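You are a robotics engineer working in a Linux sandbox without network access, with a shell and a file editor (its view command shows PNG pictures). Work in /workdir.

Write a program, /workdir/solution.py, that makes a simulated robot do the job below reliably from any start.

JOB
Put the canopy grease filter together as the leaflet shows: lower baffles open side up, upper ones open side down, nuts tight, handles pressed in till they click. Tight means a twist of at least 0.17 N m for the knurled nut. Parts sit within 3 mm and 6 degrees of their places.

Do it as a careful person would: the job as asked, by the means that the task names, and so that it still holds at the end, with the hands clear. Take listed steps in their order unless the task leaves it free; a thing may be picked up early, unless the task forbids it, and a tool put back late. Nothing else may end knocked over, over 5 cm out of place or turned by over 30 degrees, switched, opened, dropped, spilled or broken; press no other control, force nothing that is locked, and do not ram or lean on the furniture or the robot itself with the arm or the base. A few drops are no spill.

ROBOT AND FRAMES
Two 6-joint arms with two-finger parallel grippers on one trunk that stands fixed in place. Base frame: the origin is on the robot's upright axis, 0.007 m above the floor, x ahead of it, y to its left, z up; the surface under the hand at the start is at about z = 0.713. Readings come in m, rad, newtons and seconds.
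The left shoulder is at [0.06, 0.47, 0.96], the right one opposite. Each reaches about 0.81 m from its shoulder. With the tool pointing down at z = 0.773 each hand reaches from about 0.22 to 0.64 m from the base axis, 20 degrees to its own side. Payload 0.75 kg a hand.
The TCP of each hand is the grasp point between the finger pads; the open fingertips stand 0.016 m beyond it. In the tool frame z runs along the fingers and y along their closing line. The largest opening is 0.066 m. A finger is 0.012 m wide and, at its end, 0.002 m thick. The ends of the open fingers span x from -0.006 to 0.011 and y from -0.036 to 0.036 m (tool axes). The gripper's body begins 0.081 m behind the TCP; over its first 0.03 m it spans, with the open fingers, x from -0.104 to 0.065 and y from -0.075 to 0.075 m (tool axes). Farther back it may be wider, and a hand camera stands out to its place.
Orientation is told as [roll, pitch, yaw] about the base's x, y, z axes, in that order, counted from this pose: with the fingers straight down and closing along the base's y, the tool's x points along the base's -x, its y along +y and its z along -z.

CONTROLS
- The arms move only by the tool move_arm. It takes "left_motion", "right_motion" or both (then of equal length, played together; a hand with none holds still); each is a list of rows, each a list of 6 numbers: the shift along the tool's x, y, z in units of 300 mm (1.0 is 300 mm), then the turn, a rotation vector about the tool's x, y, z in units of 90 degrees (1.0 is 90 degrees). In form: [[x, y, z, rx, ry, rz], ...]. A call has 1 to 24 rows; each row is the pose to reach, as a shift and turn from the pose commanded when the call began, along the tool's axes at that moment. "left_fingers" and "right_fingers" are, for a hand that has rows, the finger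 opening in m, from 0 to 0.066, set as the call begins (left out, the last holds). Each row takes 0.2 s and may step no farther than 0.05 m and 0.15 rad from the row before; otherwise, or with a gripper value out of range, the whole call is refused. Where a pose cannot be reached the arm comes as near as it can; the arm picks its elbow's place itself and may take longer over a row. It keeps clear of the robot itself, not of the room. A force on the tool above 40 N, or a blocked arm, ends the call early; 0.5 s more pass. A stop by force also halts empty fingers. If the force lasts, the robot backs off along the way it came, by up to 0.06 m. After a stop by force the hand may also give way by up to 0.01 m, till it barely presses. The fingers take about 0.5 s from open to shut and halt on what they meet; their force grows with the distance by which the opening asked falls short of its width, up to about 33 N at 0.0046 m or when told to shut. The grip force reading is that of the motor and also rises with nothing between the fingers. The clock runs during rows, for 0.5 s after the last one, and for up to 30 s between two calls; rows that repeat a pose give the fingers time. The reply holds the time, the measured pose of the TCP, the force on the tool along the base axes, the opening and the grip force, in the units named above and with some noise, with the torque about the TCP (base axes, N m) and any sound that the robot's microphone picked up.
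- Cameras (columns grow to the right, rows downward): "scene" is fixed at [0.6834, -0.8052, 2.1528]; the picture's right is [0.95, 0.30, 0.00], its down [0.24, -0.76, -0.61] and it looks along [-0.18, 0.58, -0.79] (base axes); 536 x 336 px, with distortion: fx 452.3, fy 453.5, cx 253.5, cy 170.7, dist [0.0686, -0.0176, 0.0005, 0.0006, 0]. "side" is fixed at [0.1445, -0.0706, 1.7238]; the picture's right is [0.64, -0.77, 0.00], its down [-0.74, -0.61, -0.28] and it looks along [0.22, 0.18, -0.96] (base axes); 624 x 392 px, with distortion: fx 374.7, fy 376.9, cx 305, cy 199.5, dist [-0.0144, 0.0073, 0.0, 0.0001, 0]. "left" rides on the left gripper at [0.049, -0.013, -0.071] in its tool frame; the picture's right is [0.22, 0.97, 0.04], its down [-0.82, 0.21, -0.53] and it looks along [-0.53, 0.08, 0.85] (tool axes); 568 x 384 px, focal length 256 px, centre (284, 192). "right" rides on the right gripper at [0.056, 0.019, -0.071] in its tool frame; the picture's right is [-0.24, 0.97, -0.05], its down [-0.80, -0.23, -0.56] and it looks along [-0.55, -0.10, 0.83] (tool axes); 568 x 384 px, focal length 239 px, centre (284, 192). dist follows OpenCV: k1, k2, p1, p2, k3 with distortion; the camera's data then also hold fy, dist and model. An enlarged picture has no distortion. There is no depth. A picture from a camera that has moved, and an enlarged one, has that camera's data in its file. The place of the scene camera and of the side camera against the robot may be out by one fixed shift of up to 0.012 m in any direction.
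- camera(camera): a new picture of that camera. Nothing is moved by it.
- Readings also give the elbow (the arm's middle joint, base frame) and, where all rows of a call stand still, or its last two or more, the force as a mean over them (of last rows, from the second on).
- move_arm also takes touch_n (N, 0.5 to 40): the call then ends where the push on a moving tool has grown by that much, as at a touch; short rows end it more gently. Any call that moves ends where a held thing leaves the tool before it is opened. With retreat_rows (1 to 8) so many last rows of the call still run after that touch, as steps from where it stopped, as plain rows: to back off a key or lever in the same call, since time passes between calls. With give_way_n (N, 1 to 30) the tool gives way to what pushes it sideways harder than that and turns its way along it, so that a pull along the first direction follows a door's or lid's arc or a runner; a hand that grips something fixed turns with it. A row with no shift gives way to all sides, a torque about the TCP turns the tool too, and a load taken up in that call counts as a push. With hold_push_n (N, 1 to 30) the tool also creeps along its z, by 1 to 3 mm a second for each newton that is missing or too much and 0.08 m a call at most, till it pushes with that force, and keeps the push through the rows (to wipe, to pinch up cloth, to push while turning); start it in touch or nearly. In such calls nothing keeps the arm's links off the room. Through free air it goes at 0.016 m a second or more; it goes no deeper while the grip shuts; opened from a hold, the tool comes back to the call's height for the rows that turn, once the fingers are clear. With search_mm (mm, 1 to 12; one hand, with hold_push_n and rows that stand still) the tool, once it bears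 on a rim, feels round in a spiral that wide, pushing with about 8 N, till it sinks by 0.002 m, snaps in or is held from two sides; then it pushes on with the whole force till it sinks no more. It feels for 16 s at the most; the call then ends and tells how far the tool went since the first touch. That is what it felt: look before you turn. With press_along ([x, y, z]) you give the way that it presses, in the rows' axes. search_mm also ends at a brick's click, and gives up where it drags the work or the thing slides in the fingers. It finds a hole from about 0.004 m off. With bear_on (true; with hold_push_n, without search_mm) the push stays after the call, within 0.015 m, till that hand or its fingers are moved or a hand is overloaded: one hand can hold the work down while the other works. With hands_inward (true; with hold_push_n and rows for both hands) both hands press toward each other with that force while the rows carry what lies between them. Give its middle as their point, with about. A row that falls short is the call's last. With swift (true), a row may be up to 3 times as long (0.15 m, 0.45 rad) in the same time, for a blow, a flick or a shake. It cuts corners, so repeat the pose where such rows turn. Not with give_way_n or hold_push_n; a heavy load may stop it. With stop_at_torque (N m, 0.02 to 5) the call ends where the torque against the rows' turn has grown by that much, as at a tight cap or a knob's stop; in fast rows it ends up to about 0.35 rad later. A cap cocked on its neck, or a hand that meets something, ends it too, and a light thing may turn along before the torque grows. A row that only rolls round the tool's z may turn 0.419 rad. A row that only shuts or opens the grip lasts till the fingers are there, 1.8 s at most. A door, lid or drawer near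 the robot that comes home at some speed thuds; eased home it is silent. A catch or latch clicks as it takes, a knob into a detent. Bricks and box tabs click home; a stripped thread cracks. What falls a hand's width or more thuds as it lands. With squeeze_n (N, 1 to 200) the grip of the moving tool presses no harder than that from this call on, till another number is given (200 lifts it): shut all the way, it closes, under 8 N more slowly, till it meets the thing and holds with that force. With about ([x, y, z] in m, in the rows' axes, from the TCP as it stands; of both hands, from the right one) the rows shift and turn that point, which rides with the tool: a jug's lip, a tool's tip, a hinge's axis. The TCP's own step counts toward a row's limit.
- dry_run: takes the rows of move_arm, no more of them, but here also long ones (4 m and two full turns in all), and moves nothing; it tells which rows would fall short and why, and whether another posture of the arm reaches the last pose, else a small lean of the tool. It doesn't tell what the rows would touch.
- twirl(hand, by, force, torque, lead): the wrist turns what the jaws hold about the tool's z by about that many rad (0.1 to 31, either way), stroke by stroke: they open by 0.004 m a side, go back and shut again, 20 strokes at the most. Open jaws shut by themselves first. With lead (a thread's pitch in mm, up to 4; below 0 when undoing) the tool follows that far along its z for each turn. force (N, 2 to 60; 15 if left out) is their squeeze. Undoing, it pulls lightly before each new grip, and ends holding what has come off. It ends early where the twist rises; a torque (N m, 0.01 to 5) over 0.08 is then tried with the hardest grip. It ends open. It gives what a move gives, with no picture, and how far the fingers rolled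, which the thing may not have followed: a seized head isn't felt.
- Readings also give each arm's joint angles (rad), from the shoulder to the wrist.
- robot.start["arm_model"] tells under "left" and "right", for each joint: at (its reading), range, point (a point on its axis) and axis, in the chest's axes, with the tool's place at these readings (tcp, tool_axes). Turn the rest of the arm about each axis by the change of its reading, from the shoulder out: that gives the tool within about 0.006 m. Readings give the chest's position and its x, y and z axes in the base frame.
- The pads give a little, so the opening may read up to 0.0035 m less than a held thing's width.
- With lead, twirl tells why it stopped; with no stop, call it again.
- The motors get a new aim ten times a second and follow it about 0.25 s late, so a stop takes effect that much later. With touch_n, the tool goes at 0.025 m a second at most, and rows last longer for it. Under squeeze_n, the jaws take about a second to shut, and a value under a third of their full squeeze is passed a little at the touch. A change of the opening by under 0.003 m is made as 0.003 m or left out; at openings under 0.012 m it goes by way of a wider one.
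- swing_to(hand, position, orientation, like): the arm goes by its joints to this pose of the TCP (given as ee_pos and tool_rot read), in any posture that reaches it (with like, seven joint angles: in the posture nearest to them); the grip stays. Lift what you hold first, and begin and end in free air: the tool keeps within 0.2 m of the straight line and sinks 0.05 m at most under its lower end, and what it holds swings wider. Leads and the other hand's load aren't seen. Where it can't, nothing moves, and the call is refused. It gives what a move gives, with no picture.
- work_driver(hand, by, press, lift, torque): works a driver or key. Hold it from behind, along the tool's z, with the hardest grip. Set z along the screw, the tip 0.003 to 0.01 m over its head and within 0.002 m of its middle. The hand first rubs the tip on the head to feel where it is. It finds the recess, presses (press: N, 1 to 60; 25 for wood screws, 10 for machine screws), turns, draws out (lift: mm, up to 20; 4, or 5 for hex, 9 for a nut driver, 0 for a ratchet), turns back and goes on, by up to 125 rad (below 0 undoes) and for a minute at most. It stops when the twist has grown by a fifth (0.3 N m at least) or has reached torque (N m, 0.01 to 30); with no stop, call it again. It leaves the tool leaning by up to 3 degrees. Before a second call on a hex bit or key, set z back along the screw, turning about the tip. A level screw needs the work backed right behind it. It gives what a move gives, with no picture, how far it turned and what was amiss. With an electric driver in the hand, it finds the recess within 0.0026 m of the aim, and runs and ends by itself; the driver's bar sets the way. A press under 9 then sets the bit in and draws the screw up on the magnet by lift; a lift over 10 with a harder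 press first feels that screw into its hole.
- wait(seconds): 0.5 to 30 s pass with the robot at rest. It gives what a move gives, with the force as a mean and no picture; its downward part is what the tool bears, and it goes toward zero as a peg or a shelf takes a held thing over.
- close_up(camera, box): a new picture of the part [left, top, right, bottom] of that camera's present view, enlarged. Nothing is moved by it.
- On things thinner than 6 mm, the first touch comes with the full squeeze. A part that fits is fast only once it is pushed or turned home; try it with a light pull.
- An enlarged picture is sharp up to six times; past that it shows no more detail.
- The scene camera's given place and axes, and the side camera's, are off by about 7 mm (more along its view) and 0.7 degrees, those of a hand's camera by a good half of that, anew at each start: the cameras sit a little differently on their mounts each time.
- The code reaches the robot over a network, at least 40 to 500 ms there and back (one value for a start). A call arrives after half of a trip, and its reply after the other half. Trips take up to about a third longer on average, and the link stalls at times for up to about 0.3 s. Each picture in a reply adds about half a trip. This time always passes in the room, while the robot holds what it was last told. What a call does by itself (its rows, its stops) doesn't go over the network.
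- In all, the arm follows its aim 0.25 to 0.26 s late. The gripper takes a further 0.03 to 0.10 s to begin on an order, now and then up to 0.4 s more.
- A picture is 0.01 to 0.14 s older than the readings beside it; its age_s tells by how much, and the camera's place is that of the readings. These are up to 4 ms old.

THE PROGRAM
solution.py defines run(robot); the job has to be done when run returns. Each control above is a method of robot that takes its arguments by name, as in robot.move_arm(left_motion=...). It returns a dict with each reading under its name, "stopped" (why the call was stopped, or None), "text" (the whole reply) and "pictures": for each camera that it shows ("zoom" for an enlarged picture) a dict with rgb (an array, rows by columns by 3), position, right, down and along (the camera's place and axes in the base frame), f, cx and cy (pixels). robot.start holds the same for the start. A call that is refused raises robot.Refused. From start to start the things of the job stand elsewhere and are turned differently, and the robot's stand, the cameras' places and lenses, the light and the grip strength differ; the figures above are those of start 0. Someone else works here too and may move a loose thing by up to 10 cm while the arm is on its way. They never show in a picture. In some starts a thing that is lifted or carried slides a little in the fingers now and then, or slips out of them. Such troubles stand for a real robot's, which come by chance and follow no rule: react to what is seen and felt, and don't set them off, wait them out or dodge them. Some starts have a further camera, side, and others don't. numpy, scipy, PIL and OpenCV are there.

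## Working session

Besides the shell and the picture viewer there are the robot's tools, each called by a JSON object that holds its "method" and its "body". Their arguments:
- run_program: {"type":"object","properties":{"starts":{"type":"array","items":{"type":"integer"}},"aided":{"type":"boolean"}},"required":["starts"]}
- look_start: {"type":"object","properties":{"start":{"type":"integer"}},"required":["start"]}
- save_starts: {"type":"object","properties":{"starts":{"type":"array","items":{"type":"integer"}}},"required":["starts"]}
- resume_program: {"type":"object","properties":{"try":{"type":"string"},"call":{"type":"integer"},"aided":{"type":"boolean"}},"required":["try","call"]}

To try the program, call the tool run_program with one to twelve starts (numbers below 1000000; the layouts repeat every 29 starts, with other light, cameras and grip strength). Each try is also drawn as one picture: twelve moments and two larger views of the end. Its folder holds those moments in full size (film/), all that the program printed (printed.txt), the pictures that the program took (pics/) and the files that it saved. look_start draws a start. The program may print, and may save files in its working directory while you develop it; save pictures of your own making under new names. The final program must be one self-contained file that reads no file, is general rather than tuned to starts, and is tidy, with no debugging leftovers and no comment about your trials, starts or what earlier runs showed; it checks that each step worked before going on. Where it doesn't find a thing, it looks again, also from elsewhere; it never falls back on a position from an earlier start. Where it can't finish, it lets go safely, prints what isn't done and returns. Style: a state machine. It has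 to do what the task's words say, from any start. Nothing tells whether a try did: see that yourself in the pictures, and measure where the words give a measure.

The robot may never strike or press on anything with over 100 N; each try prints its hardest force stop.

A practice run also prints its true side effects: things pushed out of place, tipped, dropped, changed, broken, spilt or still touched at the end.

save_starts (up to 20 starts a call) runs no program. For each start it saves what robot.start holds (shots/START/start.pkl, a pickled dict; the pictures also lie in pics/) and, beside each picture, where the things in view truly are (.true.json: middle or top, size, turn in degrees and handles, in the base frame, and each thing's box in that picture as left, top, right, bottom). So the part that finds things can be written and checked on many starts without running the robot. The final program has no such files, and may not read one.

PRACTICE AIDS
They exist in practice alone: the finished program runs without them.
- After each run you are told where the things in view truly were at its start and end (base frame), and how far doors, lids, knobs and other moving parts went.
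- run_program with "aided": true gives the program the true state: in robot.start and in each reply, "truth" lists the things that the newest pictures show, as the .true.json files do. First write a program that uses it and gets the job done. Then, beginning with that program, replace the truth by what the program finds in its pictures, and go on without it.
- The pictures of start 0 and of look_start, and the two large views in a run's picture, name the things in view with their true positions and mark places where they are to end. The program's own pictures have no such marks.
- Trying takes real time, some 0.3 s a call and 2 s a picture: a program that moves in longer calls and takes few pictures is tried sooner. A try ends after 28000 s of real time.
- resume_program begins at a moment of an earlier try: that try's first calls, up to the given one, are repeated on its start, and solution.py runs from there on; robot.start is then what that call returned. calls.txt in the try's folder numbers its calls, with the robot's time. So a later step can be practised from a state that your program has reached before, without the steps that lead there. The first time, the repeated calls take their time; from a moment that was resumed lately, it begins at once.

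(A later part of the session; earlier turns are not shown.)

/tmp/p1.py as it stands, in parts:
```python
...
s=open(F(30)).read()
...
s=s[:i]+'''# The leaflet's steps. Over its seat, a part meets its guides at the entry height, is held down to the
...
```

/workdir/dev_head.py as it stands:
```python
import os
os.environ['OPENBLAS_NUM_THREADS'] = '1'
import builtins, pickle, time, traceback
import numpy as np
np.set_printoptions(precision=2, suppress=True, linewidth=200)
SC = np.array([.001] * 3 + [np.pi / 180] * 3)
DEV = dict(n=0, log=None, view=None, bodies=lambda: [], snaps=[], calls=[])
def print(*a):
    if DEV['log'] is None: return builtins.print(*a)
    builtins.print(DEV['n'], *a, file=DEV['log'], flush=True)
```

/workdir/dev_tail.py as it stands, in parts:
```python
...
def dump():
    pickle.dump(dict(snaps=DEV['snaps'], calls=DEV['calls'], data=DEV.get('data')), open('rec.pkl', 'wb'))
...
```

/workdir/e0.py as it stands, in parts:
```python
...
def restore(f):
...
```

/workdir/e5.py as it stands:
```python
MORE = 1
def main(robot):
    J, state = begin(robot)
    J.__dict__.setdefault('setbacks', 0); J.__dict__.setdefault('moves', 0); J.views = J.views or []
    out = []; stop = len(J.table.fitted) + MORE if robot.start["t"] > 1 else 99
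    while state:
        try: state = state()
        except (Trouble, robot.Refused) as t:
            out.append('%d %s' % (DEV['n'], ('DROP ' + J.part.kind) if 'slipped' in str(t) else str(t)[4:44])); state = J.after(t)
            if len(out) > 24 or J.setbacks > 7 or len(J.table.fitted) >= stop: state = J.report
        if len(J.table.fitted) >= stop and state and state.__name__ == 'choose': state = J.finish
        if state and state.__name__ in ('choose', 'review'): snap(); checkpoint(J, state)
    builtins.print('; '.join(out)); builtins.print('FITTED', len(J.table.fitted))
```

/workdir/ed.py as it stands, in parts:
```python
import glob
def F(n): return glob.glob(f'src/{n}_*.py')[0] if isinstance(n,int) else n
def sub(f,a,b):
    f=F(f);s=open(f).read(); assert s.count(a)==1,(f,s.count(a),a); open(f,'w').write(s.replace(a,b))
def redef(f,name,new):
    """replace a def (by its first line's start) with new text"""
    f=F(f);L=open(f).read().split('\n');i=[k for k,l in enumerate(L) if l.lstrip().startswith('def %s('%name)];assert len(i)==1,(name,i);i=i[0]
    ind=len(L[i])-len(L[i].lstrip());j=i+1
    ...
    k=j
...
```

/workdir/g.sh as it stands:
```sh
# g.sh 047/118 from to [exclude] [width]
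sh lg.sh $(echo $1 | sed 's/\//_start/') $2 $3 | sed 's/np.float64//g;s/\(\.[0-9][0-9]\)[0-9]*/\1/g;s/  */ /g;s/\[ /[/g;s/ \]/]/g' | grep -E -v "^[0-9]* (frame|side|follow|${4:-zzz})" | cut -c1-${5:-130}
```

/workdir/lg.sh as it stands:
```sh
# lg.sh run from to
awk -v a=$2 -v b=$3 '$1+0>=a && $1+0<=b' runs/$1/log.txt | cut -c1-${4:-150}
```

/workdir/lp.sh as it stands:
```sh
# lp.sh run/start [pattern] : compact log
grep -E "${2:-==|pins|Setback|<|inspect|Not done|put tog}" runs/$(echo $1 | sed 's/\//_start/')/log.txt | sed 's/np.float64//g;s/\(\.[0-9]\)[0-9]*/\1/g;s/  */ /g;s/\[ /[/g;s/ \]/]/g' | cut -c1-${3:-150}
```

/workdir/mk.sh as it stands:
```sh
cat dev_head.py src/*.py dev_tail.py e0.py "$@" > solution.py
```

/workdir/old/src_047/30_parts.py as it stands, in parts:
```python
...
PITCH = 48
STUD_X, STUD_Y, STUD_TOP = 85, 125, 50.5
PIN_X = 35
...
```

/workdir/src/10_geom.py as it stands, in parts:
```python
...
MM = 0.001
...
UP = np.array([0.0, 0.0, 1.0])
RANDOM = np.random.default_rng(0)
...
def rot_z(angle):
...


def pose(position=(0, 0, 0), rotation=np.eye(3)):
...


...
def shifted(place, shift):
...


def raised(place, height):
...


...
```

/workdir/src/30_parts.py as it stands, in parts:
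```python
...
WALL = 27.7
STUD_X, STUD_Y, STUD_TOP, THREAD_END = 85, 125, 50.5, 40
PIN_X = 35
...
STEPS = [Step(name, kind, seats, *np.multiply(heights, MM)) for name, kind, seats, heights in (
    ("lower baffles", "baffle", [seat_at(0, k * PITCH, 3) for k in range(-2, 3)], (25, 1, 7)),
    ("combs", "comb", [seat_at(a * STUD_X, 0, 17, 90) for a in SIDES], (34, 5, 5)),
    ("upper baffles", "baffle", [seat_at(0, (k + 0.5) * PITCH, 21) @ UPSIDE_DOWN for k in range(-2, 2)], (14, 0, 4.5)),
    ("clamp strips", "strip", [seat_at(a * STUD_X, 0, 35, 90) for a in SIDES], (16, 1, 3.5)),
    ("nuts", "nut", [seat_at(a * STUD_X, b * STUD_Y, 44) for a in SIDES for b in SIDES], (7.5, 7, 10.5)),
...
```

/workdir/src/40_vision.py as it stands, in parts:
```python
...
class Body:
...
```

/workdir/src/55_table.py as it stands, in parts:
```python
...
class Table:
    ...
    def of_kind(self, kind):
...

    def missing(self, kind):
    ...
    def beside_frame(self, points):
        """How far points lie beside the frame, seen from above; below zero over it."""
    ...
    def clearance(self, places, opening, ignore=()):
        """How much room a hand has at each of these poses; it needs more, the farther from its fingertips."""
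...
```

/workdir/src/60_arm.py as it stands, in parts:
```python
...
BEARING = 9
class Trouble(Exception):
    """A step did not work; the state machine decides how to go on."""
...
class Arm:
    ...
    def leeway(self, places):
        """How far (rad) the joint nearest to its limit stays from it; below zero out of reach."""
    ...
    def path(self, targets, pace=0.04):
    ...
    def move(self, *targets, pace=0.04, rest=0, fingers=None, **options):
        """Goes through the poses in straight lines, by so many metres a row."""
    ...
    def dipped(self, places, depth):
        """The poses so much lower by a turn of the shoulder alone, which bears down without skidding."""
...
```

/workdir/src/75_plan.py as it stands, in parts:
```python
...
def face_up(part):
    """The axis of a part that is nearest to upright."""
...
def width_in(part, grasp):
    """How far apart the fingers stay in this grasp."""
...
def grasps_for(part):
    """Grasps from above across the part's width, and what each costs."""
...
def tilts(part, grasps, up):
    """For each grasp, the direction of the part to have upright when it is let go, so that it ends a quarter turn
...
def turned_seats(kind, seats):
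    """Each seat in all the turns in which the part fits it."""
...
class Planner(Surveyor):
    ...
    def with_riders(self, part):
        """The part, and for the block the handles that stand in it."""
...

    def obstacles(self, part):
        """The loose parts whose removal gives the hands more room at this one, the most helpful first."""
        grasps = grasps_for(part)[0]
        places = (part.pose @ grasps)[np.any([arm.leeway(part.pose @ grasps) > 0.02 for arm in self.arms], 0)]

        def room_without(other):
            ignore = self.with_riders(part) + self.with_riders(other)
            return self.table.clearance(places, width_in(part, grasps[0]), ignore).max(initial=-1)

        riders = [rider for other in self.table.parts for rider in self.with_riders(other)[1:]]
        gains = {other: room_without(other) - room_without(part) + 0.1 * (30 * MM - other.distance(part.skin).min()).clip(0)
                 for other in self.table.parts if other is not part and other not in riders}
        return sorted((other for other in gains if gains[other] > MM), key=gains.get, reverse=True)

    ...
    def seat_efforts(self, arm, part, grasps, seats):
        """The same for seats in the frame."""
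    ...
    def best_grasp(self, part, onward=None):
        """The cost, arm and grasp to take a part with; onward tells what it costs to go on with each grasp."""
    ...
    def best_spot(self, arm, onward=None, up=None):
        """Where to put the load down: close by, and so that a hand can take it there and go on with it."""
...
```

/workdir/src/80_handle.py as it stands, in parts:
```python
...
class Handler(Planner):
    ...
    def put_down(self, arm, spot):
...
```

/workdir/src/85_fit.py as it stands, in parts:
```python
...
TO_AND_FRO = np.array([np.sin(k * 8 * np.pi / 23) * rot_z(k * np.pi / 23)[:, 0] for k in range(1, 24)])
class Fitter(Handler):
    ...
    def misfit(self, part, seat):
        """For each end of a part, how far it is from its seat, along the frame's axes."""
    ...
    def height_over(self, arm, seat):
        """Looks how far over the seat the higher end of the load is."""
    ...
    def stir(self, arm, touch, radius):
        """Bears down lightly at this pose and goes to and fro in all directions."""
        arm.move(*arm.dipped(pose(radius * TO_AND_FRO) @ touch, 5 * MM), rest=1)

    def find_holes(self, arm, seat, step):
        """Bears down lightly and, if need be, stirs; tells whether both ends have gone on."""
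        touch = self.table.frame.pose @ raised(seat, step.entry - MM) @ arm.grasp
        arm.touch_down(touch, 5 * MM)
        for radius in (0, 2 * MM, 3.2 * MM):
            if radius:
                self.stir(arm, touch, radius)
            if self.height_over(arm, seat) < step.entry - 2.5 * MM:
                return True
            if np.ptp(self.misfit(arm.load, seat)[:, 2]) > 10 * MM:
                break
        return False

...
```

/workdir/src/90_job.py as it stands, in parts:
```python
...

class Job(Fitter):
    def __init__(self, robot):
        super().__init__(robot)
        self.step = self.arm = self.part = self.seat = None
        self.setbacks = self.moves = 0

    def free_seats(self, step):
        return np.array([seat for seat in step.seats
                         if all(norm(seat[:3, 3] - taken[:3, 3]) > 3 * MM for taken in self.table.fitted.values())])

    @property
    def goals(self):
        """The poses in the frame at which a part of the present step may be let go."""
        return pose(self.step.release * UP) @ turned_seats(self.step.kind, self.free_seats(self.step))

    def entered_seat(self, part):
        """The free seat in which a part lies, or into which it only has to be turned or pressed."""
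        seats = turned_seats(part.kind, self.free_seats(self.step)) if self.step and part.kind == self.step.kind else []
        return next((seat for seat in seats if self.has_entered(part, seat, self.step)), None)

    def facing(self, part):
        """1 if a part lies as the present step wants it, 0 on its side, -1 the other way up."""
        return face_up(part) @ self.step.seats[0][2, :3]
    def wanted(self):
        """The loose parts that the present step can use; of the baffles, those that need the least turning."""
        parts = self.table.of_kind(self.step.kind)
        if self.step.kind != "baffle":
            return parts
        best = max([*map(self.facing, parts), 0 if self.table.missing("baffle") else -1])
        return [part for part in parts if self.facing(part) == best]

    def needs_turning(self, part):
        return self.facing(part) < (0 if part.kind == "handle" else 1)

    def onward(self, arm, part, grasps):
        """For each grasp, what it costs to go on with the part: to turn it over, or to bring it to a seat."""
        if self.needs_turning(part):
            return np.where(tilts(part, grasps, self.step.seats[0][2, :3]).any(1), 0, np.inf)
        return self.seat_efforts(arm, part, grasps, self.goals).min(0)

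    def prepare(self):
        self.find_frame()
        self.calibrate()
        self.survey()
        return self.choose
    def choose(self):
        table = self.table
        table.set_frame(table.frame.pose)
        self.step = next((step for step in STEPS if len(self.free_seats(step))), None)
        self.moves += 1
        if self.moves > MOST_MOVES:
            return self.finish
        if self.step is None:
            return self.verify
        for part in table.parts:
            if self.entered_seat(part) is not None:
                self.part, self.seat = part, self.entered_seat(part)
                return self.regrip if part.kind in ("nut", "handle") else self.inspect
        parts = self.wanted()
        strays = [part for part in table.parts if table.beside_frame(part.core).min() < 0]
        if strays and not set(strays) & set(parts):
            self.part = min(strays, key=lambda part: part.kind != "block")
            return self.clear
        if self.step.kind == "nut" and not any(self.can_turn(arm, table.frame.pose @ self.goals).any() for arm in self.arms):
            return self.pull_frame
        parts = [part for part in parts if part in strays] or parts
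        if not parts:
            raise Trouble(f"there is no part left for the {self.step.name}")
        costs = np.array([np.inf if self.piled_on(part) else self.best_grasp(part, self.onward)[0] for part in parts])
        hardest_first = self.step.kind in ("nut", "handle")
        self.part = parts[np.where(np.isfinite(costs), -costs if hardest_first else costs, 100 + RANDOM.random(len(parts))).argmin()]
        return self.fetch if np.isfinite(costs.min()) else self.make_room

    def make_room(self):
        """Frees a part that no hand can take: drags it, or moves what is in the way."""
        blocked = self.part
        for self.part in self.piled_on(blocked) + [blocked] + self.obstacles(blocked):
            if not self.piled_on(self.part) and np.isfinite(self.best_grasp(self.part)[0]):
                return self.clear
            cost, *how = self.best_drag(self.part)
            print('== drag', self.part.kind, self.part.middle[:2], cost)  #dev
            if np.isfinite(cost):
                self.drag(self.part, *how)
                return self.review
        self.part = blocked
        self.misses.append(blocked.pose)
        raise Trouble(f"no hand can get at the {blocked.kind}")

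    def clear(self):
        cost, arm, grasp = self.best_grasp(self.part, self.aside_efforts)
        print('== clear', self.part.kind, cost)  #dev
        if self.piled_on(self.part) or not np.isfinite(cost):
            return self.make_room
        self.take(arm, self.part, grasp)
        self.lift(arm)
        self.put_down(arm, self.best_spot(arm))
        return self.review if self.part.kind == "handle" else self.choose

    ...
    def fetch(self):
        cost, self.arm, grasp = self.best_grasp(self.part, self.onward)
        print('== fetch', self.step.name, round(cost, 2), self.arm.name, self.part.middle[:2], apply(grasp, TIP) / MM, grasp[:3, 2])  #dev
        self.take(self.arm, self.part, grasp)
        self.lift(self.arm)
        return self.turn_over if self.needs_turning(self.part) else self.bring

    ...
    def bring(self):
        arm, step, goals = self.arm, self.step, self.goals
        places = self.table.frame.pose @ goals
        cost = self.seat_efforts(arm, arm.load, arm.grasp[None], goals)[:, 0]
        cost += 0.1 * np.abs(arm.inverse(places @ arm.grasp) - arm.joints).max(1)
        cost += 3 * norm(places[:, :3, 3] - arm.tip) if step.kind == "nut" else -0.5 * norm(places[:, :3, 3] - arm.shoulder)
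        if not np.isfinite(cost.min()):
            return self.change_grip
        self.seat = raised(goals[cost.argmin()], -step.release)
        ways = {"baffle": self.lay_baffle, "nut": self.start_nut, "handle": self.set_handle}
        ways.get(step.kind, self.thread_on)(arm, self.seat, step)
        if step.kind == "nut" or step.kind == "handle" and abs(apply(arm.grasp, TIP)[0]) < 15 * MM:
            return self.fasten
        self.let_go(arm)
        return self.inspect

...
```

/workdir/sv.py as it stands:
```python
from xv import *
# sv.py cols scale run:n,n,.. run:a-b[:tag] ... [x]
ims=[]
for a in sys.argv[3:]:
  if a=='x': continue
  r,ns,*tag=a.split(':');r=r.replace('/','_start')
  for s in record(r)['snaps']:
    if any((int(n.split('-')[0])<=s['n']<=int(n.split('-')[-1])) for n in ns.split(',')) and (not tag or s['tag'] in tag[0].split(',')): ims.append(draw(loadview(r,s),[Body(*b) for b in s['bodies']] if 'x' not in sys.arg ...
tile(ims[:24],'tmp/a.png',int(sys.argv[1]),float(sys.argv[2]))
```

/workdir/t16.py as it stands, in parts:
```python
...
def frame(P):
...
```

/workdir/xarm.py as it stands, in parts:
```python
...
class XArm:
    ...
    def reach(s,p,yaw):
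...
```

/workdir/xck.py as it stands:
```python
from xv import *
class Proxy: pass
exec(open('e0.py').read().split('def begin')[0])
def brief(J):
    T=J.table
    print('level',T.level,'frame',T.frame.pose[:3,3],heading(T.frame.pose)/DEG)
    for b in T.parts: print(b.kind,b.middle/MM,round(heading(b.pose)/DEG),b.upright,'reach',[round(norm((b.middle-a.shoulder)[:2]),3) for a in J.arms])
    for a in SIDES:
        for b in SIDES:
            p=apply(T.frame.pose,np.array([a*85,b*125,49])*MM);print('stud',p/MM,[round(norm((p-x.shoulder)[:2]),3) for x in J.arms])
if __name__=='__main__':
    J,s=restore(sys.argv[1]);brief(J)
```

```bash
cd /workdir; cat > /tmp/a.py <<'E'
import sys; sys.path.insert(0,'.')
from xpl import *
L={}
for d in sorted(glob.glob('runs/*')):
    ns=sorted(int(f.split('/')[-1][:-4]) for f in glob.glob(d+'/ck/*.pkl'))
    if ns and ns[0]<100: L[int(d.split('start')[1])%29]=f'{d}/ck/{ns[0]}.pkl'
pickle.dump(L,open('tmp/first.pkl','wb'))
for k in sorted(L):
    try: J,_=restore(L[k])
    except Exception as e: print(k,'x',e);continue
    T=J.table;T.parts=[p for p in T.parts if p.kind in('nut','handle','block')];out=[]
    for p in T.parts:
        if p.kind=='block' or T.beside_frame(p.core).min()<0: continue
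        G,c=grasps_for(p);row=[]
        for m in (0,3,4,5):
            T.fitted={Body(s.kind,T.frame.pose@q):q for s in STEPS[:m] for q in s.seats}
            P=p.pose@G;ok=np.any([a.leeway(P)>.02 for a in J.arms],0)
            row.append(round(T.clearance(P[ok][np.argsort(c[ok])[:600]],width_in(p,G[0]),T.parts).max(initial=-1)/MM))
        if row[-1]<12: out.append(f'{p.kind}{row}')
    print(k,L[k][5:20],*out)
E
python /tmp/a.py
```

```text
0 047_start116/ck
1 047_start117/ck nut[15, 13, 8, 8] nut[16, 16, 10, 10]
2 047_start118/ck
3 047_start119/ck
4 047_start120/ck
5 047_start121/ck nut[8, 7, 6, 1] nut[15, 2, -1, -1]
6 047_start122/ck nut[16, 10, 2, 2]
7 024_start7/ck/6
8 028_start8/ck/6 nut[16, 6, 4, 4]
9 047_start125/ck
10 047_start126/ck nut[9, 2, 2, 2]
11 047_start127/ck
13 028_start13/ck/
15 028_start15/ck/
```

```bash
cd /workdir; cat > /tmp/e.py <<'E'
import sys; sys.path.insert(0,'.')
from ed import *
sub(75,'''    def obstacles(self, part):
        """The loose parts whose removal gives the hands more room at this one, the most helpful first."""
        grasps = grasps_for(part)[0]
        places = (part.pose @ grasps)[np.any([arm.leeway(part.pose @ grasps) > 0.02 for arm in self.arms], 0)]

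        def room_without(other):
            ignore = self.with_riders(part) + self.with_riders(other)
            return self.table.clearance(places, width_in(part, grasps[0]), ignore).max(initial=-1)
''','''    def most_room(self, part, table, ignore=()):
        """The room that a hand has in the roomiest grasp within reach."""
        grasps = grasps_for(part)[0]
        places = (part.pose @ grasps)[np.any([arm.leeway(part.pose @ grasps) > 0.02 for arm in self.arms], 0)]
        return table.clearance(places, width_in(part, grasps[0]), ignore).max(initial=-1)

    def cramped(self, part):
        """Whether the hands will have little room at this part once the frame is filled."""
        table = copy.copy(self.table)
        table.parts, table.fitted = [], {Body(step.kind, table.frame.pose @ seat): seat for step in STEPS for seat in step.seats}
        return self.most_room(part, table) < 11 * MM

    def obstacles(self, part):
        """The loose parts whose removal gives the hands more room at this one, the most helpful first."""
        def room_without(other):
            return self.most_room(part, self.table, self.with_riders(part) + self.with_riders(other))
''')
sub(90,'''    @property
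    def goals(self):
        """The poses in the frame at which a part of the present step may be let go."""
        return pose(self.step.release * UP) @ turned_seats(self.step.kind, self.free_seats(self.step))
''','''    def goals(self, step):
        """The poses in the frame at which a part of this step may be let go."""
        return pose(step.release * UP) @ turned_seats(step.kind, self.free_seats(step))
''')
redef(90,'facing','')
redef(90,'needs_turning','')
sub(90,'''class Job(Fitter):''','''def facing(part, step):
    """1 if a part lies as the step wants it, 0 on its side, -1 the other way up."""
    return face_up(part) @ step.seats[0][2, :3]


def needs_turning(part, step):
    return facing(part, step) < (0 if part.kind == "handle" else 1)


class Job(Fitter):''')
sub(90,'''        best = max([*map(self.facing, parts), 0 if self.table.missing("baffle") else -1])
        return [part for part in parts if self.facing(part) == best]''','''        best = max([facing(part, self.step) for part in parts] + [0 if self.table.missing("baffle") else -1])
        return [part for part in parts if facing(part, self.step) == best]''')
redef(90,'onward','''
    def onward(self, arm, part, grasps):
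        """For each grasp, what it costs to go on with the part: to turn it over, or to bring it to a seat."""
        step = next((step for step in STEPS if step.kind == part.kind and len(self.free_seats(step))), None)
        if step is None:
            return np.zeros(len(grasps))
        if needs_turning(part, step):
            return np.where(tilts(part, grasps, step.seats[0][2, :3]).any(1), 0, np.inf)
        return self.seat_efforts(arm, part, grasps, self.goals(step)).min(0)
''')
sub(90,"table.frame.pose @ self.goals)","table.frame.pose @ self.goals(self.step))")
sub(90,"self.needs_turning(self.part)","needs_turning(self.part, self.step)")
sub(90,"self.arm, self.step, self.goals\n","self.arm, self.step, self.goals(self.step)\n")
sub(90,'''        if self.step.kind == "nut" and not any(''','''        if self.step.kind in ("comb", "strip") and self.moves < 5:
            for self.part in table.of_kind("nut"):
                if self.cramped(self.part) and np.isfinite(self.best_grasp(self.part)[0]):
                    return self.clear
        if self.step.kind == "nut" and not any(''')
sub(90,'''        self.put_down(arm, self.best_spot(arm))
        return self.review if''','''        self.put_down(arm, self.best_spot(arm, self.onward))
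        return self.review if''')
sub(90,'''        raise Trouble(f"no hand can get at the {blocked.kind}")''','''        raise (Rethink if len(self.misses) <= 4 else Trouble)(f"no hand can get at the {blocked.kind}")''')
E
python /tmp/e.py; sh mk.sh e5.py; sh lp.sh 047/122 'inspect' | head -8;  sh lp.sh 047/121 'inspect' | head -6; sh lp.sh 047/126 'inspect' | head -6; for a in 116/417 122/240 125/620 127/64 ; do echo /workdir/runs/047_start${a%/*}/ck/${a#*/}.pkl; done > resume.txt; sed -i 's/^MORE = .*/MORE = 2/' e5.py; sh mk.sh e5.py
```

```text
105 inspect baffle 0.6 1206 [0.7 1.0 -1.4 0.7 0.1 -0.8] 1.0
131 inspect baffle 0.7 1122 [0.1 -0.6 0.2 0.1 -0.6 1.1] -1.3
157 inspect baffle 0.6 1253 [-0.6 -0.8 -1.4 -0.6 -0.5 -1.4] 2.0
198 inspect baffle 0.6 1133 [0.3 0.9 0.7 0.3 0.7 0.0] 0.3
240 inspect baffle 0.6 1115 [0.1 0.1 -0.9 0.1 1.1 -0.7] 2.1
284 inspect comb 0.8 1410 [-0.3 -0.5 -0.0 -0.5 -0.5 -0.3] -0.4
329 inspect comb 0.7 1586 [0.2 0.3 0.0 0.4 0.3 -0.3] -0.8
353 inspect baffle 0.6 735 [0.8 -0.8 0.4 0.8 -1.1 0.5] -0.2
107 inspect baffle 0.6 1111 [0.8 0.9 1.3 0.8 0.6 -0.6] 1.2
183 inspect baffle 0.6 1234 [0.1 -0.1 -0.8 0.1 -0.1 -0.5] -0.2
220 inspect baffle 0.6 1290 [0.1 0.9 -1.3 0.0 0.5 -1.6] 1.3
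262 inspect baffle 0.6 1052 [-0.3 -0.1 -1.8 -0.3 -0.2 -1.2] 1.5
302 inspect baffle 0.6 1241 [0.1 1.2 -1.0 0.1 -0.1 -0.9] -2.5
355 inspect comb 0.3 1180 [-0.0 -0.4 -2.7 -0.0 -0.4 -3.8] -2.5
87 inspect baffle 0.6 1321 [0.3 -0.2 -0.6 0.3 0.5 -0.1] 0.4
111 inspect baffle 0.6 1424 [-0.7 0.2 -1.1 -0.7 0.1 -1.1] -0.8
149 inspect baffle 0.6 1251 [0.1 -0.4 -0.9 0.1 -0.3 -0.9] -0.5
211 inspect baffle 0.6 1294 [-0.0 -0.6 -1.3 -0.0 -0.0 -0.9] 1.8
252 inspect baffle 0.7 1307 [0.4 0.6 -1.3 0.4 0.2 -1.2] 1.4
294 inspect comb 0.7 1665 [-0.3 0.3 -0.2 -0.1 0.3 0.0] -0.0
```

{"method": "resume_program", "body": {"try": "047_start116", "call": 417}}

```text
start 116: the program ran to its end; ended at 785 s after 68 calls; force stops 0; side effects: none; picture: runs/048_start116/film.png
truly, at the start (base frame, m): 
truly, at the end (base frame, m): filter frame middle [0.368, 0.203, 0.739], turned -83.0 degrees; baffle middle [0.381, 0.108, 0.724], turned -83.0 degrees; baffle middle [0.375, 0.156, 0.724], turned -83.0 degrees; baffle middle [0.369, 0.202, 0.724], turned -83.0 degrees; baffle middle [0.363, 0.251, 0.724], turned -83.0 degrees; baffle middle [0.357, 0.298, 0.724], turned -83.0 degrees; baffle middle [0.371, 0.178, 0.743], turned 98.0 degrees; baffle middle [0.36, 0.274, 0.743], turned -82.0 degrees; baffle middle [0.378, 0.131, 0.743], turned 98.0 degrees; baffle middle [0.366, 0.226, 0.743], turned 98.0 degrees; spacer comb middle [0.453, 0.214, 0.74], turned 97.0 degrees; clamp bar middle [0.453, 0.214, 0.754], turned -83.0 degrees; spacer comb middle [0.284, 0.191, 0.74], turned -83.0 degrees; clamp bar middle [0.284, 0.192, 0.754], turned -83.0 degrees; filter handle middle [0.517, 0.202, 0.735], turned 82.0 degrees; filter handle middle [0.552, 0.197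, 0.735], turned 82.0 degrees

FITTED 13
calls 68 real 130 cpu 9
```

```bash
cd /workdir; sh g.sh 048/116 0 400 'load|frame|confirm' | cut -c1-170
```

```text
0 resume ((0.00), '/workdir/runs/047_start116/ck/417.pkl')
0 == fetch clamp strips 2.3 left [0.5 0.48] [0. 0. 1.] [0. 0. -1.]
8 take left strip room 15.8 (3, array([1.08, 0.22])) (0, array([0.37, 0.07])) w 17.1 4.5 [0.84 -0.31 -0.05 0.08 0.01 0.03]
18 lower [-0.27 4.19 1.93 -1.37 3.51 1.25] [-1.03 0.87 11.96 -1.49 0.87 12.9] 2.2
19 in [-0.9 0.46 11.83 -1.25 0.45 13.25]
21 lower [-0.27 4.19 1.93 -1.37 3.51 1.25] [0.91 -0.16 5.11 1.02 -0.16 4.57] 1.6
22 in [1.07 -0.1 5.3 0.89 -0.1 4.89]
23 lower [-0.27 4.19 1.93 -1.37 3.51 1.25] [0.96 -0.22 4.45 0.96 -0.22 5.] 2.2
24 in [1.01 -0.22 4.73 0.79 -0.22 4.82]
25 lower [-0.27 4.19 1.93 -1.37 3.51 1.25] [0.91 -0.1 4.26 0.99 -0.1 4.93] 0.1
26 in [0.98 -0.01 4.51 0.83 -0.01 4.93]
35 perch [0. -0.04 -0.1 -0.21 -0.26 -0.27 -0.36]
35 inspect strip 0.82 0 [0.39 -0.07 0.03 0.43 -0.07 -0.02] -0.1
35 == fetch clamp strips 2.3 left [0.55 0.48] [0. 0. 1.] [0. 0. -1.]
44 take left strip room 15.8 (1, array([0.79, 1.46])) (2, array([2.43, 2.3])) w 17.1 0.0 [-0.15 0.05 2.09 -0.02 -0. 0.36]
54 lower [-3.42 7.18 3.45 9.67 -6.22 -7.15] [-0.6 1.42 10.11 -0.56 1.41 12.21] 2.4
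55 in [-0.71 1.33 10.3 -0.9 1.32 12.77]
57 lower [-3.42 7.18 3.45 9.67 -6.22 -7.15] [-0.01 1.35 -0.38 0.26 1.35 1.39] 1.8
58 in [0.06 1.34 -0.46 0.22 1.34 0.89]
67 perch [0. -0.05 -0.02 -0.14 -0.08 -0.24 -0.16]
67 inspect strip 0.75 0 [-0.7 0.31 0.12 -0.49 0.31 0.11] -0.4
68 Not done: 4 of the nuts, 2 of the handles
```

```bash
cd /workdir; cat > e7.py <<'E'
def sink(self, arm, seat, step):
    frame, ledge = self.table.frame, THREAD_END * MM - seat[2, 3]
    bias = rot_z(RANDOM.uniform(0, 6.28))[:, 0] * 2.5 * MM
    arm.move(shifted(frame.pose @ raised(seat, ledge - 4 * MM) @ arm.grasp, bias), pace=0.003, rest=1)
    print('A bias', bias / MM, self.height_over(arm, seat) / MM)
    place = frame.pose @ raised(seat, ledge) @ arm.grasp
    arm.move(rest=3, fingers=arm.opening + 3.5 * MM)
    print('B open', self.height_over(arm, seat) / MM, arm.opening / MM)
    for r in (3.5, 4.5):
        arm.move(*pose(r * MM * TO_AND_FRO) @ place, rest=1)
        print('C stirred', self.height_over(arm, seat) / MM)
Fitter.sink = sink
E
for a in 116/417 122/240 125/620 127/64 116/259 123/503 126/252; do echo /workdir/runs/047_start${a%/*}/ck/${a#*/}.pkl; done > resume.txt; ls $(cat resume.txt) >/dev/null; sh mk.sh e5.py e7.py
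```

```text
(no output)
```

{"method": "resume_program", "body": {"try": "047_start116", "call": 417}}

```text
start 116: the program ran to its end; ended at 802 s after 74 calls; force stops 0; side effects: none; picture: runs/049_start116/film.png
truly, at the start (base frame, m): 
truly, at the end (base frame, m): filter frame middle [0.368, 0.203, 0.739], turned -83.0 degrees; baffle middle [0.381, 0.108, 0.724], turned -83.0 degrees; baffle middle [0.375, 0.156, 0.724], turned -83.0 degrees; baffle middle [0.369, 0.203, 0.724], turned -83.0 degrees; baffle middle [0.362, 0.251, 0.724], turned -83.0 degrees; baffle middle [0.356, 0.298, 0.724], turned -83.0 degrees; baffle middle [0.371, 0.178, 0.743], turned 98.0 degrees; baffle middle [0.36, 0.274, 0.743], turned -82.0 degrees; baffle middle [0.378, 0.131, 0.743], turned 97.0 degrees; baffle middle [0.366, 0.227, 0.743], turned 98.0 degrees; spacer comb middle [0.453, 0.214, 0.74], turned 97.0 degrees; clamp bar middle [0.453, 0.215, 0.754], turned -83.0 degrees; spacer comb middle [0.284, 0.192, 0.74], turned -83.0 degrees; clamp bar middle [0.283, 0.193, 0.754], turned -83.0 degrees; filter handle middle [0.517, 0.202, 0.735], turned 82.0 degrees; filter handle middle [0.552, 0.197, 0.735], turned 82.0 degrees

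FITTED 13
calls 74 real 156 cpu 10
```

{"method": "resume_program", "body": {"try": "047_start122", "call": 240}}

```text
start 122: the program ran to its end; ended at 617 s after 125 calls; force stops 0; side effects: none; picture: runs/050_start122/film.png
truly, at the start (base frame, m): 
truly, at the end (base frame, m): 

FITTED 7
calls 125 real 159 cpu 9
```

```bash
cd /workdir; for r in 049/116 050/122; do sh g.sh $r 0 400 'frame|confirm|lower|take' | cut -c1-170; done
```

```text
0 resume ((0.00), '/workdir/runs/047_start116/ck/417.pkl')
0 == fetch clamp strips 2.3 left [0.5 0.48] [0. 0. 1.] [0. 0. -1.]
8 load [0.92] 0 [0.55 0.08 -0.11 0.43 -0.01 -0.01]
12 load [0.78 0.74] 0 [0.21 0.1 -0.17 0.36 -0.03 0.05]
17 load [0.78 0.72] 0 [-0. -0.15 0.12 0.17 -0.18 0.24]
17 in [1.95 -0.85 15.33 1.06 -0.85 14.58]
19 load [0.77 0.72] 0 [-0.09 0.1 -0.05 0.21 0.16 -0.13]
19 in [-1.27 2. 7.31 -1.12 2. 9.35]
21 load [0.76 0.71] 0 [0.33 0.06 0.03 0.14 -0.56 -0.03]
21 in [-0.9 1.32 1.08 -0.93 1.32 2.88]
21 A bias [-2.42 -0.64 0.] 2.87
23 load [0.73 0.7] 0 [-0.19 -0.59 -0.48 0.21 -0.1 -0.13]
23 in [-1.06 0.81 0.03 -0.37 0.81 2.01]
23 B open 2.00 20.29
25 load [0.66 0.75] 0 [0.93 0.61 -4.41 0.46 -0.1 0.09]
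25 in [-0.39 0.8 1.01 -0.1 0.8 0.46]
25 C stirred 1.01
27 load [0.84 0.74] 0 [0.46 -0.59 0.15 -0.09 0.05 -0.24]
27 in [0.36 1.78 -0.84 0.59 1.78 -0.25]
27 C stirred -0.25
35 perch [0. -0.11 -0.1 -0.42 -0.2 -0.51 -0.49]
35 inspect strip 0.85 0 [0.43 0.65 0.1 0.31 0.65 0.07] -0.2
35 == fetch clamp strips 2.3 left [0.55 0.48] [0. 0. 1.] [0. 0. -1.]
45 load [0.92] 0 [-0.11 0.09 -0.44 0.38 0. 0.01]
49 load [0.87 0.88] 0 [0.23 0.28 -0.75 1.47 0.83 -0.07]
54 load [0.89 0.84] 0 [-0.11 -0.08 0.14 -0.04 0.4 0.2]
54 in [-0.17 0.61 14.42 -1.55 0.61 13.21]
56 load [0.88 0.81] 0 [-0.02 -0.03 0.14 -0.04 0.11 0.03]
56 in [0.01 1.95 11.55 -1.27 1.94 12.5]
58 load [0.87 0.81] 0 [0.13 0.02 -0.01 -0.07 0.25 0.13]
58 in [0.03 2.31 5.49 -1.2 2.3 4.72]
58 A bias [-0.61 2.42 0.] 5.49
60 load [0.85 0.85] 0 [-0.38 -0.61 0.72 0.31 -0.35 0.27]
60 in [-0.31 3.03 3.45 -1.19 3.03 4.46]
60 B open 4.45 20.29
62 load [0.7 0.78] 0 [-1.05 0.89 -2.24 -0.27 1.94 0.02]
62 in [-0.06 0.42 7.23 -0.81 0.33 0.35]
62 C stirred 7.22
64 load [0.75 0.69] 0 [0.79 -0.68 0.06 0.15 0.16 0.14]
64 in [-0.31 0.31 8.02 -0.06 0.2 0.2]
64 C stirred 8.01
73 perch [0. -0.11 -0.15 -0.27 -0.3 -0.37 -0.44]
73 inspect strip 0.84 0 [-1.03 0.75 0. -0.24 0.75 -0.05] 0.5
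74 Not done: 4 of the nuts, 2 of the handles
0 resume ((0.00), '/workdir/runs/047_start122/ck/240.pkl')
0 == clear nut 4.46
12 load [0.63 0.64] 0 [3.14 2.02 1.14 0.77 -0.62 0.21]
12 spot 600 1.0 [0.54 0.29]
14 load [0.69 0.66] 0 [-0.02 -0. -0.01 0.02 -0.01 0.01]
18 == clear nut 1.16
28 load [0.83 0.82] 0 [-0.15 1.07 0.14 -0. -0. -0.]
28 spot 600 0.84 [0.32 -0.05]
32 load [0.77 0.81] 0 [-0.13 1.06 -2.39 0.14 0.09 0.03]
36 == fetch combs 4.01 right [0.55 -0.17] [0. 0. 8.] [0.47 -0. -0.88]
45 load [0.84 0.77] 0 [-0.12 -0.09 -0.34 0.17 -0.3 -0.21]
49 load [0.79 0.75] 0 [-0.02 -0.09 -1.99 0.23 0.06 -0.11]
54 load [0.82 0.75] 0 [0.05 0.08 -0.52 0.14 0.14 0.03]
54 in [-0.8 -0.44 30.8 -1.13 -0.44 29.16]
56 load [0.78 0.72] 0 [-0.09 0.05 0.06 0.03 0.24 -0.08]
56 in [0.25 4.3 24.11 1.25 4.3 24.05]
56 A bias [0.86 2.35 0.] 24.10
58 load [0.82 0.7] 0 [-1.58 1.08 -0.78 0.43 -0.02 -0.15]
58 in [-0.09 4.45 22.61 1.47 4.43 24.76]
58 B open 24.76 21.1
60 load [0.63 0.55] 0 [-1.02 0.35 -1.17 0.39 -0.1 -0.25]
60 in [-0.01 -0.04 28.43 2.27 -0.08 32.41]
60 C stirred 32.40
62 load [0.6 0.55] 0 [1.39 -1.15 0.23 -0.1 -0.1 0.04]
62 in [-0.47 1.6 27.03 1.79 1.56 31.14]
62 C stirred 31.14
72 perch [0. -0.15 -0.13 -0.28 -0.31 -0.29 -0.32]
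72 inspect comb 0.82 0 [0.36 -0.22 0.06 0.26 -0.22 0.] 0.3
72 == fetch combs 7.0 right [0.34 -0.28] [0. 0. 8.] [0. 0. -1.]
80 load [0.84 0.77] 0 [-0.13 0.07 -0.36 -0.4 -0.1 -0.12]
80 spot 600 4.19 [0.28 -0.03]
82 load [0.86 0.81] 0 [-0.02 0.01 -0.02 -0.1 -0.02 0.02]
86 == fetch combs 2.31 left [0.28 -0.03] [0. 0. 12.] [0. 0. -1.]
96 load [0.76 0.66] 0 [-0.29 -0.47 0.06 -0.49 0.32 0.09]
100 load [0.73 0.66] 0 [-0.09 -0.05 -0.3 -0.33 0.25 -0.02]
105 load [0.7 0.68] 0 [-0.12 -0.06 -0.03 -0.18 0.26 0.07]
105 in [2.15 -0.65 35.95 1.96 -0.65 34.77]
107 load [0.74 0.65] 0 [0. 0. -0. 0.04 0.05 0.04]
107 in [0.8 0.93 30. 0.31 0.93 29.9]
109 load [0.74 0.69] 0 [-0.04 0.04 0.04 0.09 0.11 0.03]
109 in [0.96 0.86 26.01 0.52 0.86 24.71]
109 A bias [-1.67 1.86 0.] 26.00
111 load [0.67 0.64] 0 [-1.86 0.77 0.27 0.2 0.49 -0.08]
111 in [0.36 -1.15 25.23 0.42 -1.18 21.42]
111 B open 25.22 21.1
113 load [0.51 0.52] 0 [2.63 0.74 -2.5 0.15 -4.98 0.53]
113 in [1.64 2. 11.28 -0.93 1.17 32.44]
113 C stirred 32.44
115 load [0.58 0.52] 0 [0.9 -0.26 -0.04 -0.06 0.12 0.04]
115 in [1.37 1.77 11.11 -1.08 0.96 31.95]
115 C stirred 31.95
124 perch [0. -0.13 -0.14 -0.25 -0.25 -0.27 -0.33]
124 inspect comb 0.72 0 [0.26 -0.21 0.1 -0.3 -0.22 0.07] 0.3
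125 Not done: 4 of the upper baffles, 2 of the clamp strips, 4 of the nuts, 2 of the handles
```

```bash
cd /workdir; python sv.py 3 0.9 050/122:58-62,111-115 049/116:60-64 x
```

```text
(no output)
```

View /workdir/tmp/a.png

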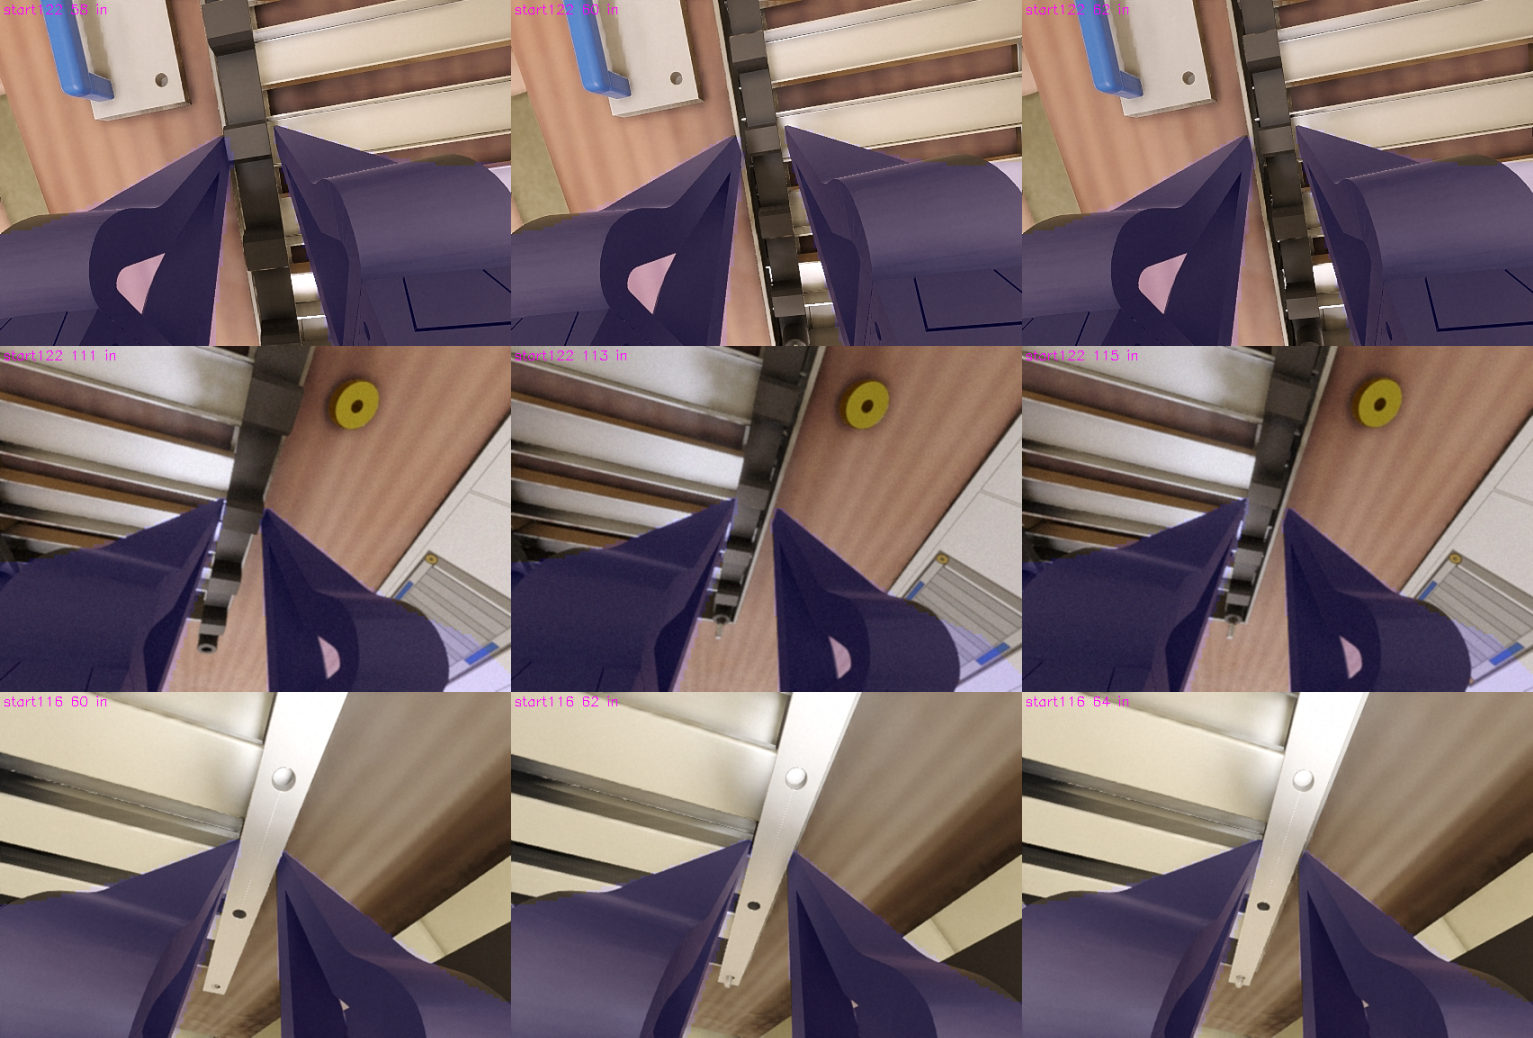

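```bash
cd /workdir; cat > /tmp/e.py <<'E'
import sys; sys.path.insert(0,'.')
from ed import *
redef(85,'sink','''
    def sink(self, arm, seat, step):
        """Takes the load down the studs. If it catches on the way, it is jiggled between loose fingers."""
        frame = self.table.frame
        for height in np.arange(step.release, step.entry - 9 * MM, 7 * MM)[::-1]:
            arm.move(frame.pose @ raised(seat, height) @ arm.grasp, pace=0.004, rest=1)
            print('sink', self.misfit(arm.load, seat).ravel() / MM, arm.push)  #dev
            reached = self.misfit(arm.load, seat)[:, 2].mean()
            if reached > height + 5 * MM or arm.push > BEARING:
                break
        place = frame.pose @ raised(seat, max(reached, step.release)) @ arm.grasp
        arm.move(place, rest=3, fingers=arm.opening + 3.5 * MM)
        if reached > 2 * step.release:
            arm.move(*pose(3.5 * MM * TO_AND_FRO) @ place, rest=1)
''')
redef(85,'stir','')
sub(85,"                self.stir(arm, touch, radius)\n","                arm.move(*arm.dipped(pose(radius * TO_AND_FRO) @ touch, 5 * MM), rest=1)\n")
sub(30,"STUD_X, STUD_Y, STUD_TOP, THREAD_END = 85, 125, 50.5, 40","STUD_X, STUD_Y, STUD_TOP = 85, 125, 50.5")
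E
python /tmp/e.py; ls runs/047_start{117,118,119,120,123}/ck | tr '\n' ' ' | sed 's/.pkl//g'; for s in 117 118 120 123; do sh lp.sh 047/$s 'fetch handles' | head -4; done;  sh lp.sh 047/119 'fetch nuts|Setback' | tail -22 | head -8
```

```text
runs/047_start117/ck: 1003 109 1090 1167 1178 1192 1208 1224 1250 1252 1263 1273 1287 1304 1325 1385 1445 153 168 173 189 209 251 263 274 287 312 345 358 399 416 448 471 496 521 546 576 590 618 62 649 667 685 708 793 87 884 900 992  runs/047_start118/ck: 102 1055 1150 1200 1202 124 1268 1285 1361 144 1445 1456 1465 1533 1545 159 1615 1672 1688 1692 1721 1793 184 199 224 243 267 283 314 331 376 402 429 451 474 499 518 528 556 574 587 604 691 783 86 872 883 967 980  runs/047_start119/ck: 1003 106 1099 1122 1143 1162 1182 1201 122 1221 1242 1264 1283 1307 1328 134 1349 1369 1389 1410 1430 146 168 194 208 231 245 307 323 341 352 365 377 391 408 424 437 468 482 513 530 576 599 62 624 646 669 696 730 741 814 824 83 868 880 907 924  runs/047_start120/ck: 1041 1055 1073 1139 1166 1176 1190 1195 1209 122 1246 1257 1332 1375 1416 145 1474 1502 170 186 212 228 254 287 301 334 358 380 403 427 454 461 472 488 498 523 535 541 552 581 595 62 621 640 654 674 72 755 82 851 940 952 97  runs/047_start123/ck: 1064 1074 1084 1100 1176 122 1233 1260 1291 145 173 202 217 242 261 297 328 345 378 400 424 447 457 479 503 531 557 569 598 608 635 651 669 764 850 945 956 976 1090 == fetch handles 4.0 left [0.6 0.3] [-35. 0.3 1.1] [0. -0.7 -0.6]
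1178 == fetch handles 8.4 left [0.2 0.2] [0. -4.4 22.2] [0. -1. 0.]
1192 == fetch handles 3.2 left [0.3 0.3] [35. 0.3 1.1] [0. -0.7 -0.6]
1224 == fetch handles 1.9 left [0.5 0.1] [0. 0. 19.7] [-0.4 0. -0.8]
967 == fetch handles 7.0 left [0.4 0.4] [0. -4.4 22.2] [0. -1. 0.]
980 == fetch handles 3.0 left [0.4 0.4] [-35. 0.3 1.1] [0. -0.7 -0.6]
1150 == fetch handles 0.4 left [0.6 0.1] [0. 0. 18.2] [0.1 -0. -0.9]
1268 == fetch handles 9.0 left [0.3 0.2] [0. -3.7 22.2] [0.1 -0.9 0.]
1041 == fetch handles 7.0 left [0.5 0.5] [0. -3.7 22.2] [0.1 -0.9 0.]
1055 == fetch handles 3.2 left [0.5 0.4] [35. 0.3 1.1] [0. -0.7 -0.6]
1139 == fetch handles 2.0 left [0.5 0.1] [0. 0. 19.3] [0.1 0.1 -0.9]
1190 == fetch handles 10.5 left [0.2 0.1] [35. 0.3 10.4] [0. -0.8 0.4]
1064 == fetch handles 7.0 left [0.6 0.4] [0. -4.4 22.2] [0. -1. 0.]
1084 == fetch handles 7.0 left [0.6 0.4] [0. -4.4 22.2] [0. -1. 0.]
1100 == fetch handles 3.2 left [0.5 0.4] [-35. 0.3 1.1] [0. -0.7 -0.6]
1233 == fetch handles 0.0 left [0.4 0.1] [0. 0. 18.] [0. 0. -1.]
1221 == fetch nuts 0.0 left [0.3 0.3] [-3.5 0. 3.] [0. 0. -1.]
1236 Setback: the nut sits askew in the fingers
1242 == fetch nuts 0.0 left [0.4 0.3] [-3.5 0. 3.] [0. 0. -1.]
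1255 Setback: the nut sits askew in the fingers
1264 == fetch nuts 0.0 left [0.4 0.3] [-3.5 0. 3.] [0. 0. -1.]
1276 Setback: the nut sits askew in the fingers
1283 == fetch nuts 0.0 left [0.4 0.3] [-3.5 0. 3.] [0. 0. -1.]
1299 Setback: the nut sits askew in the fingers
```

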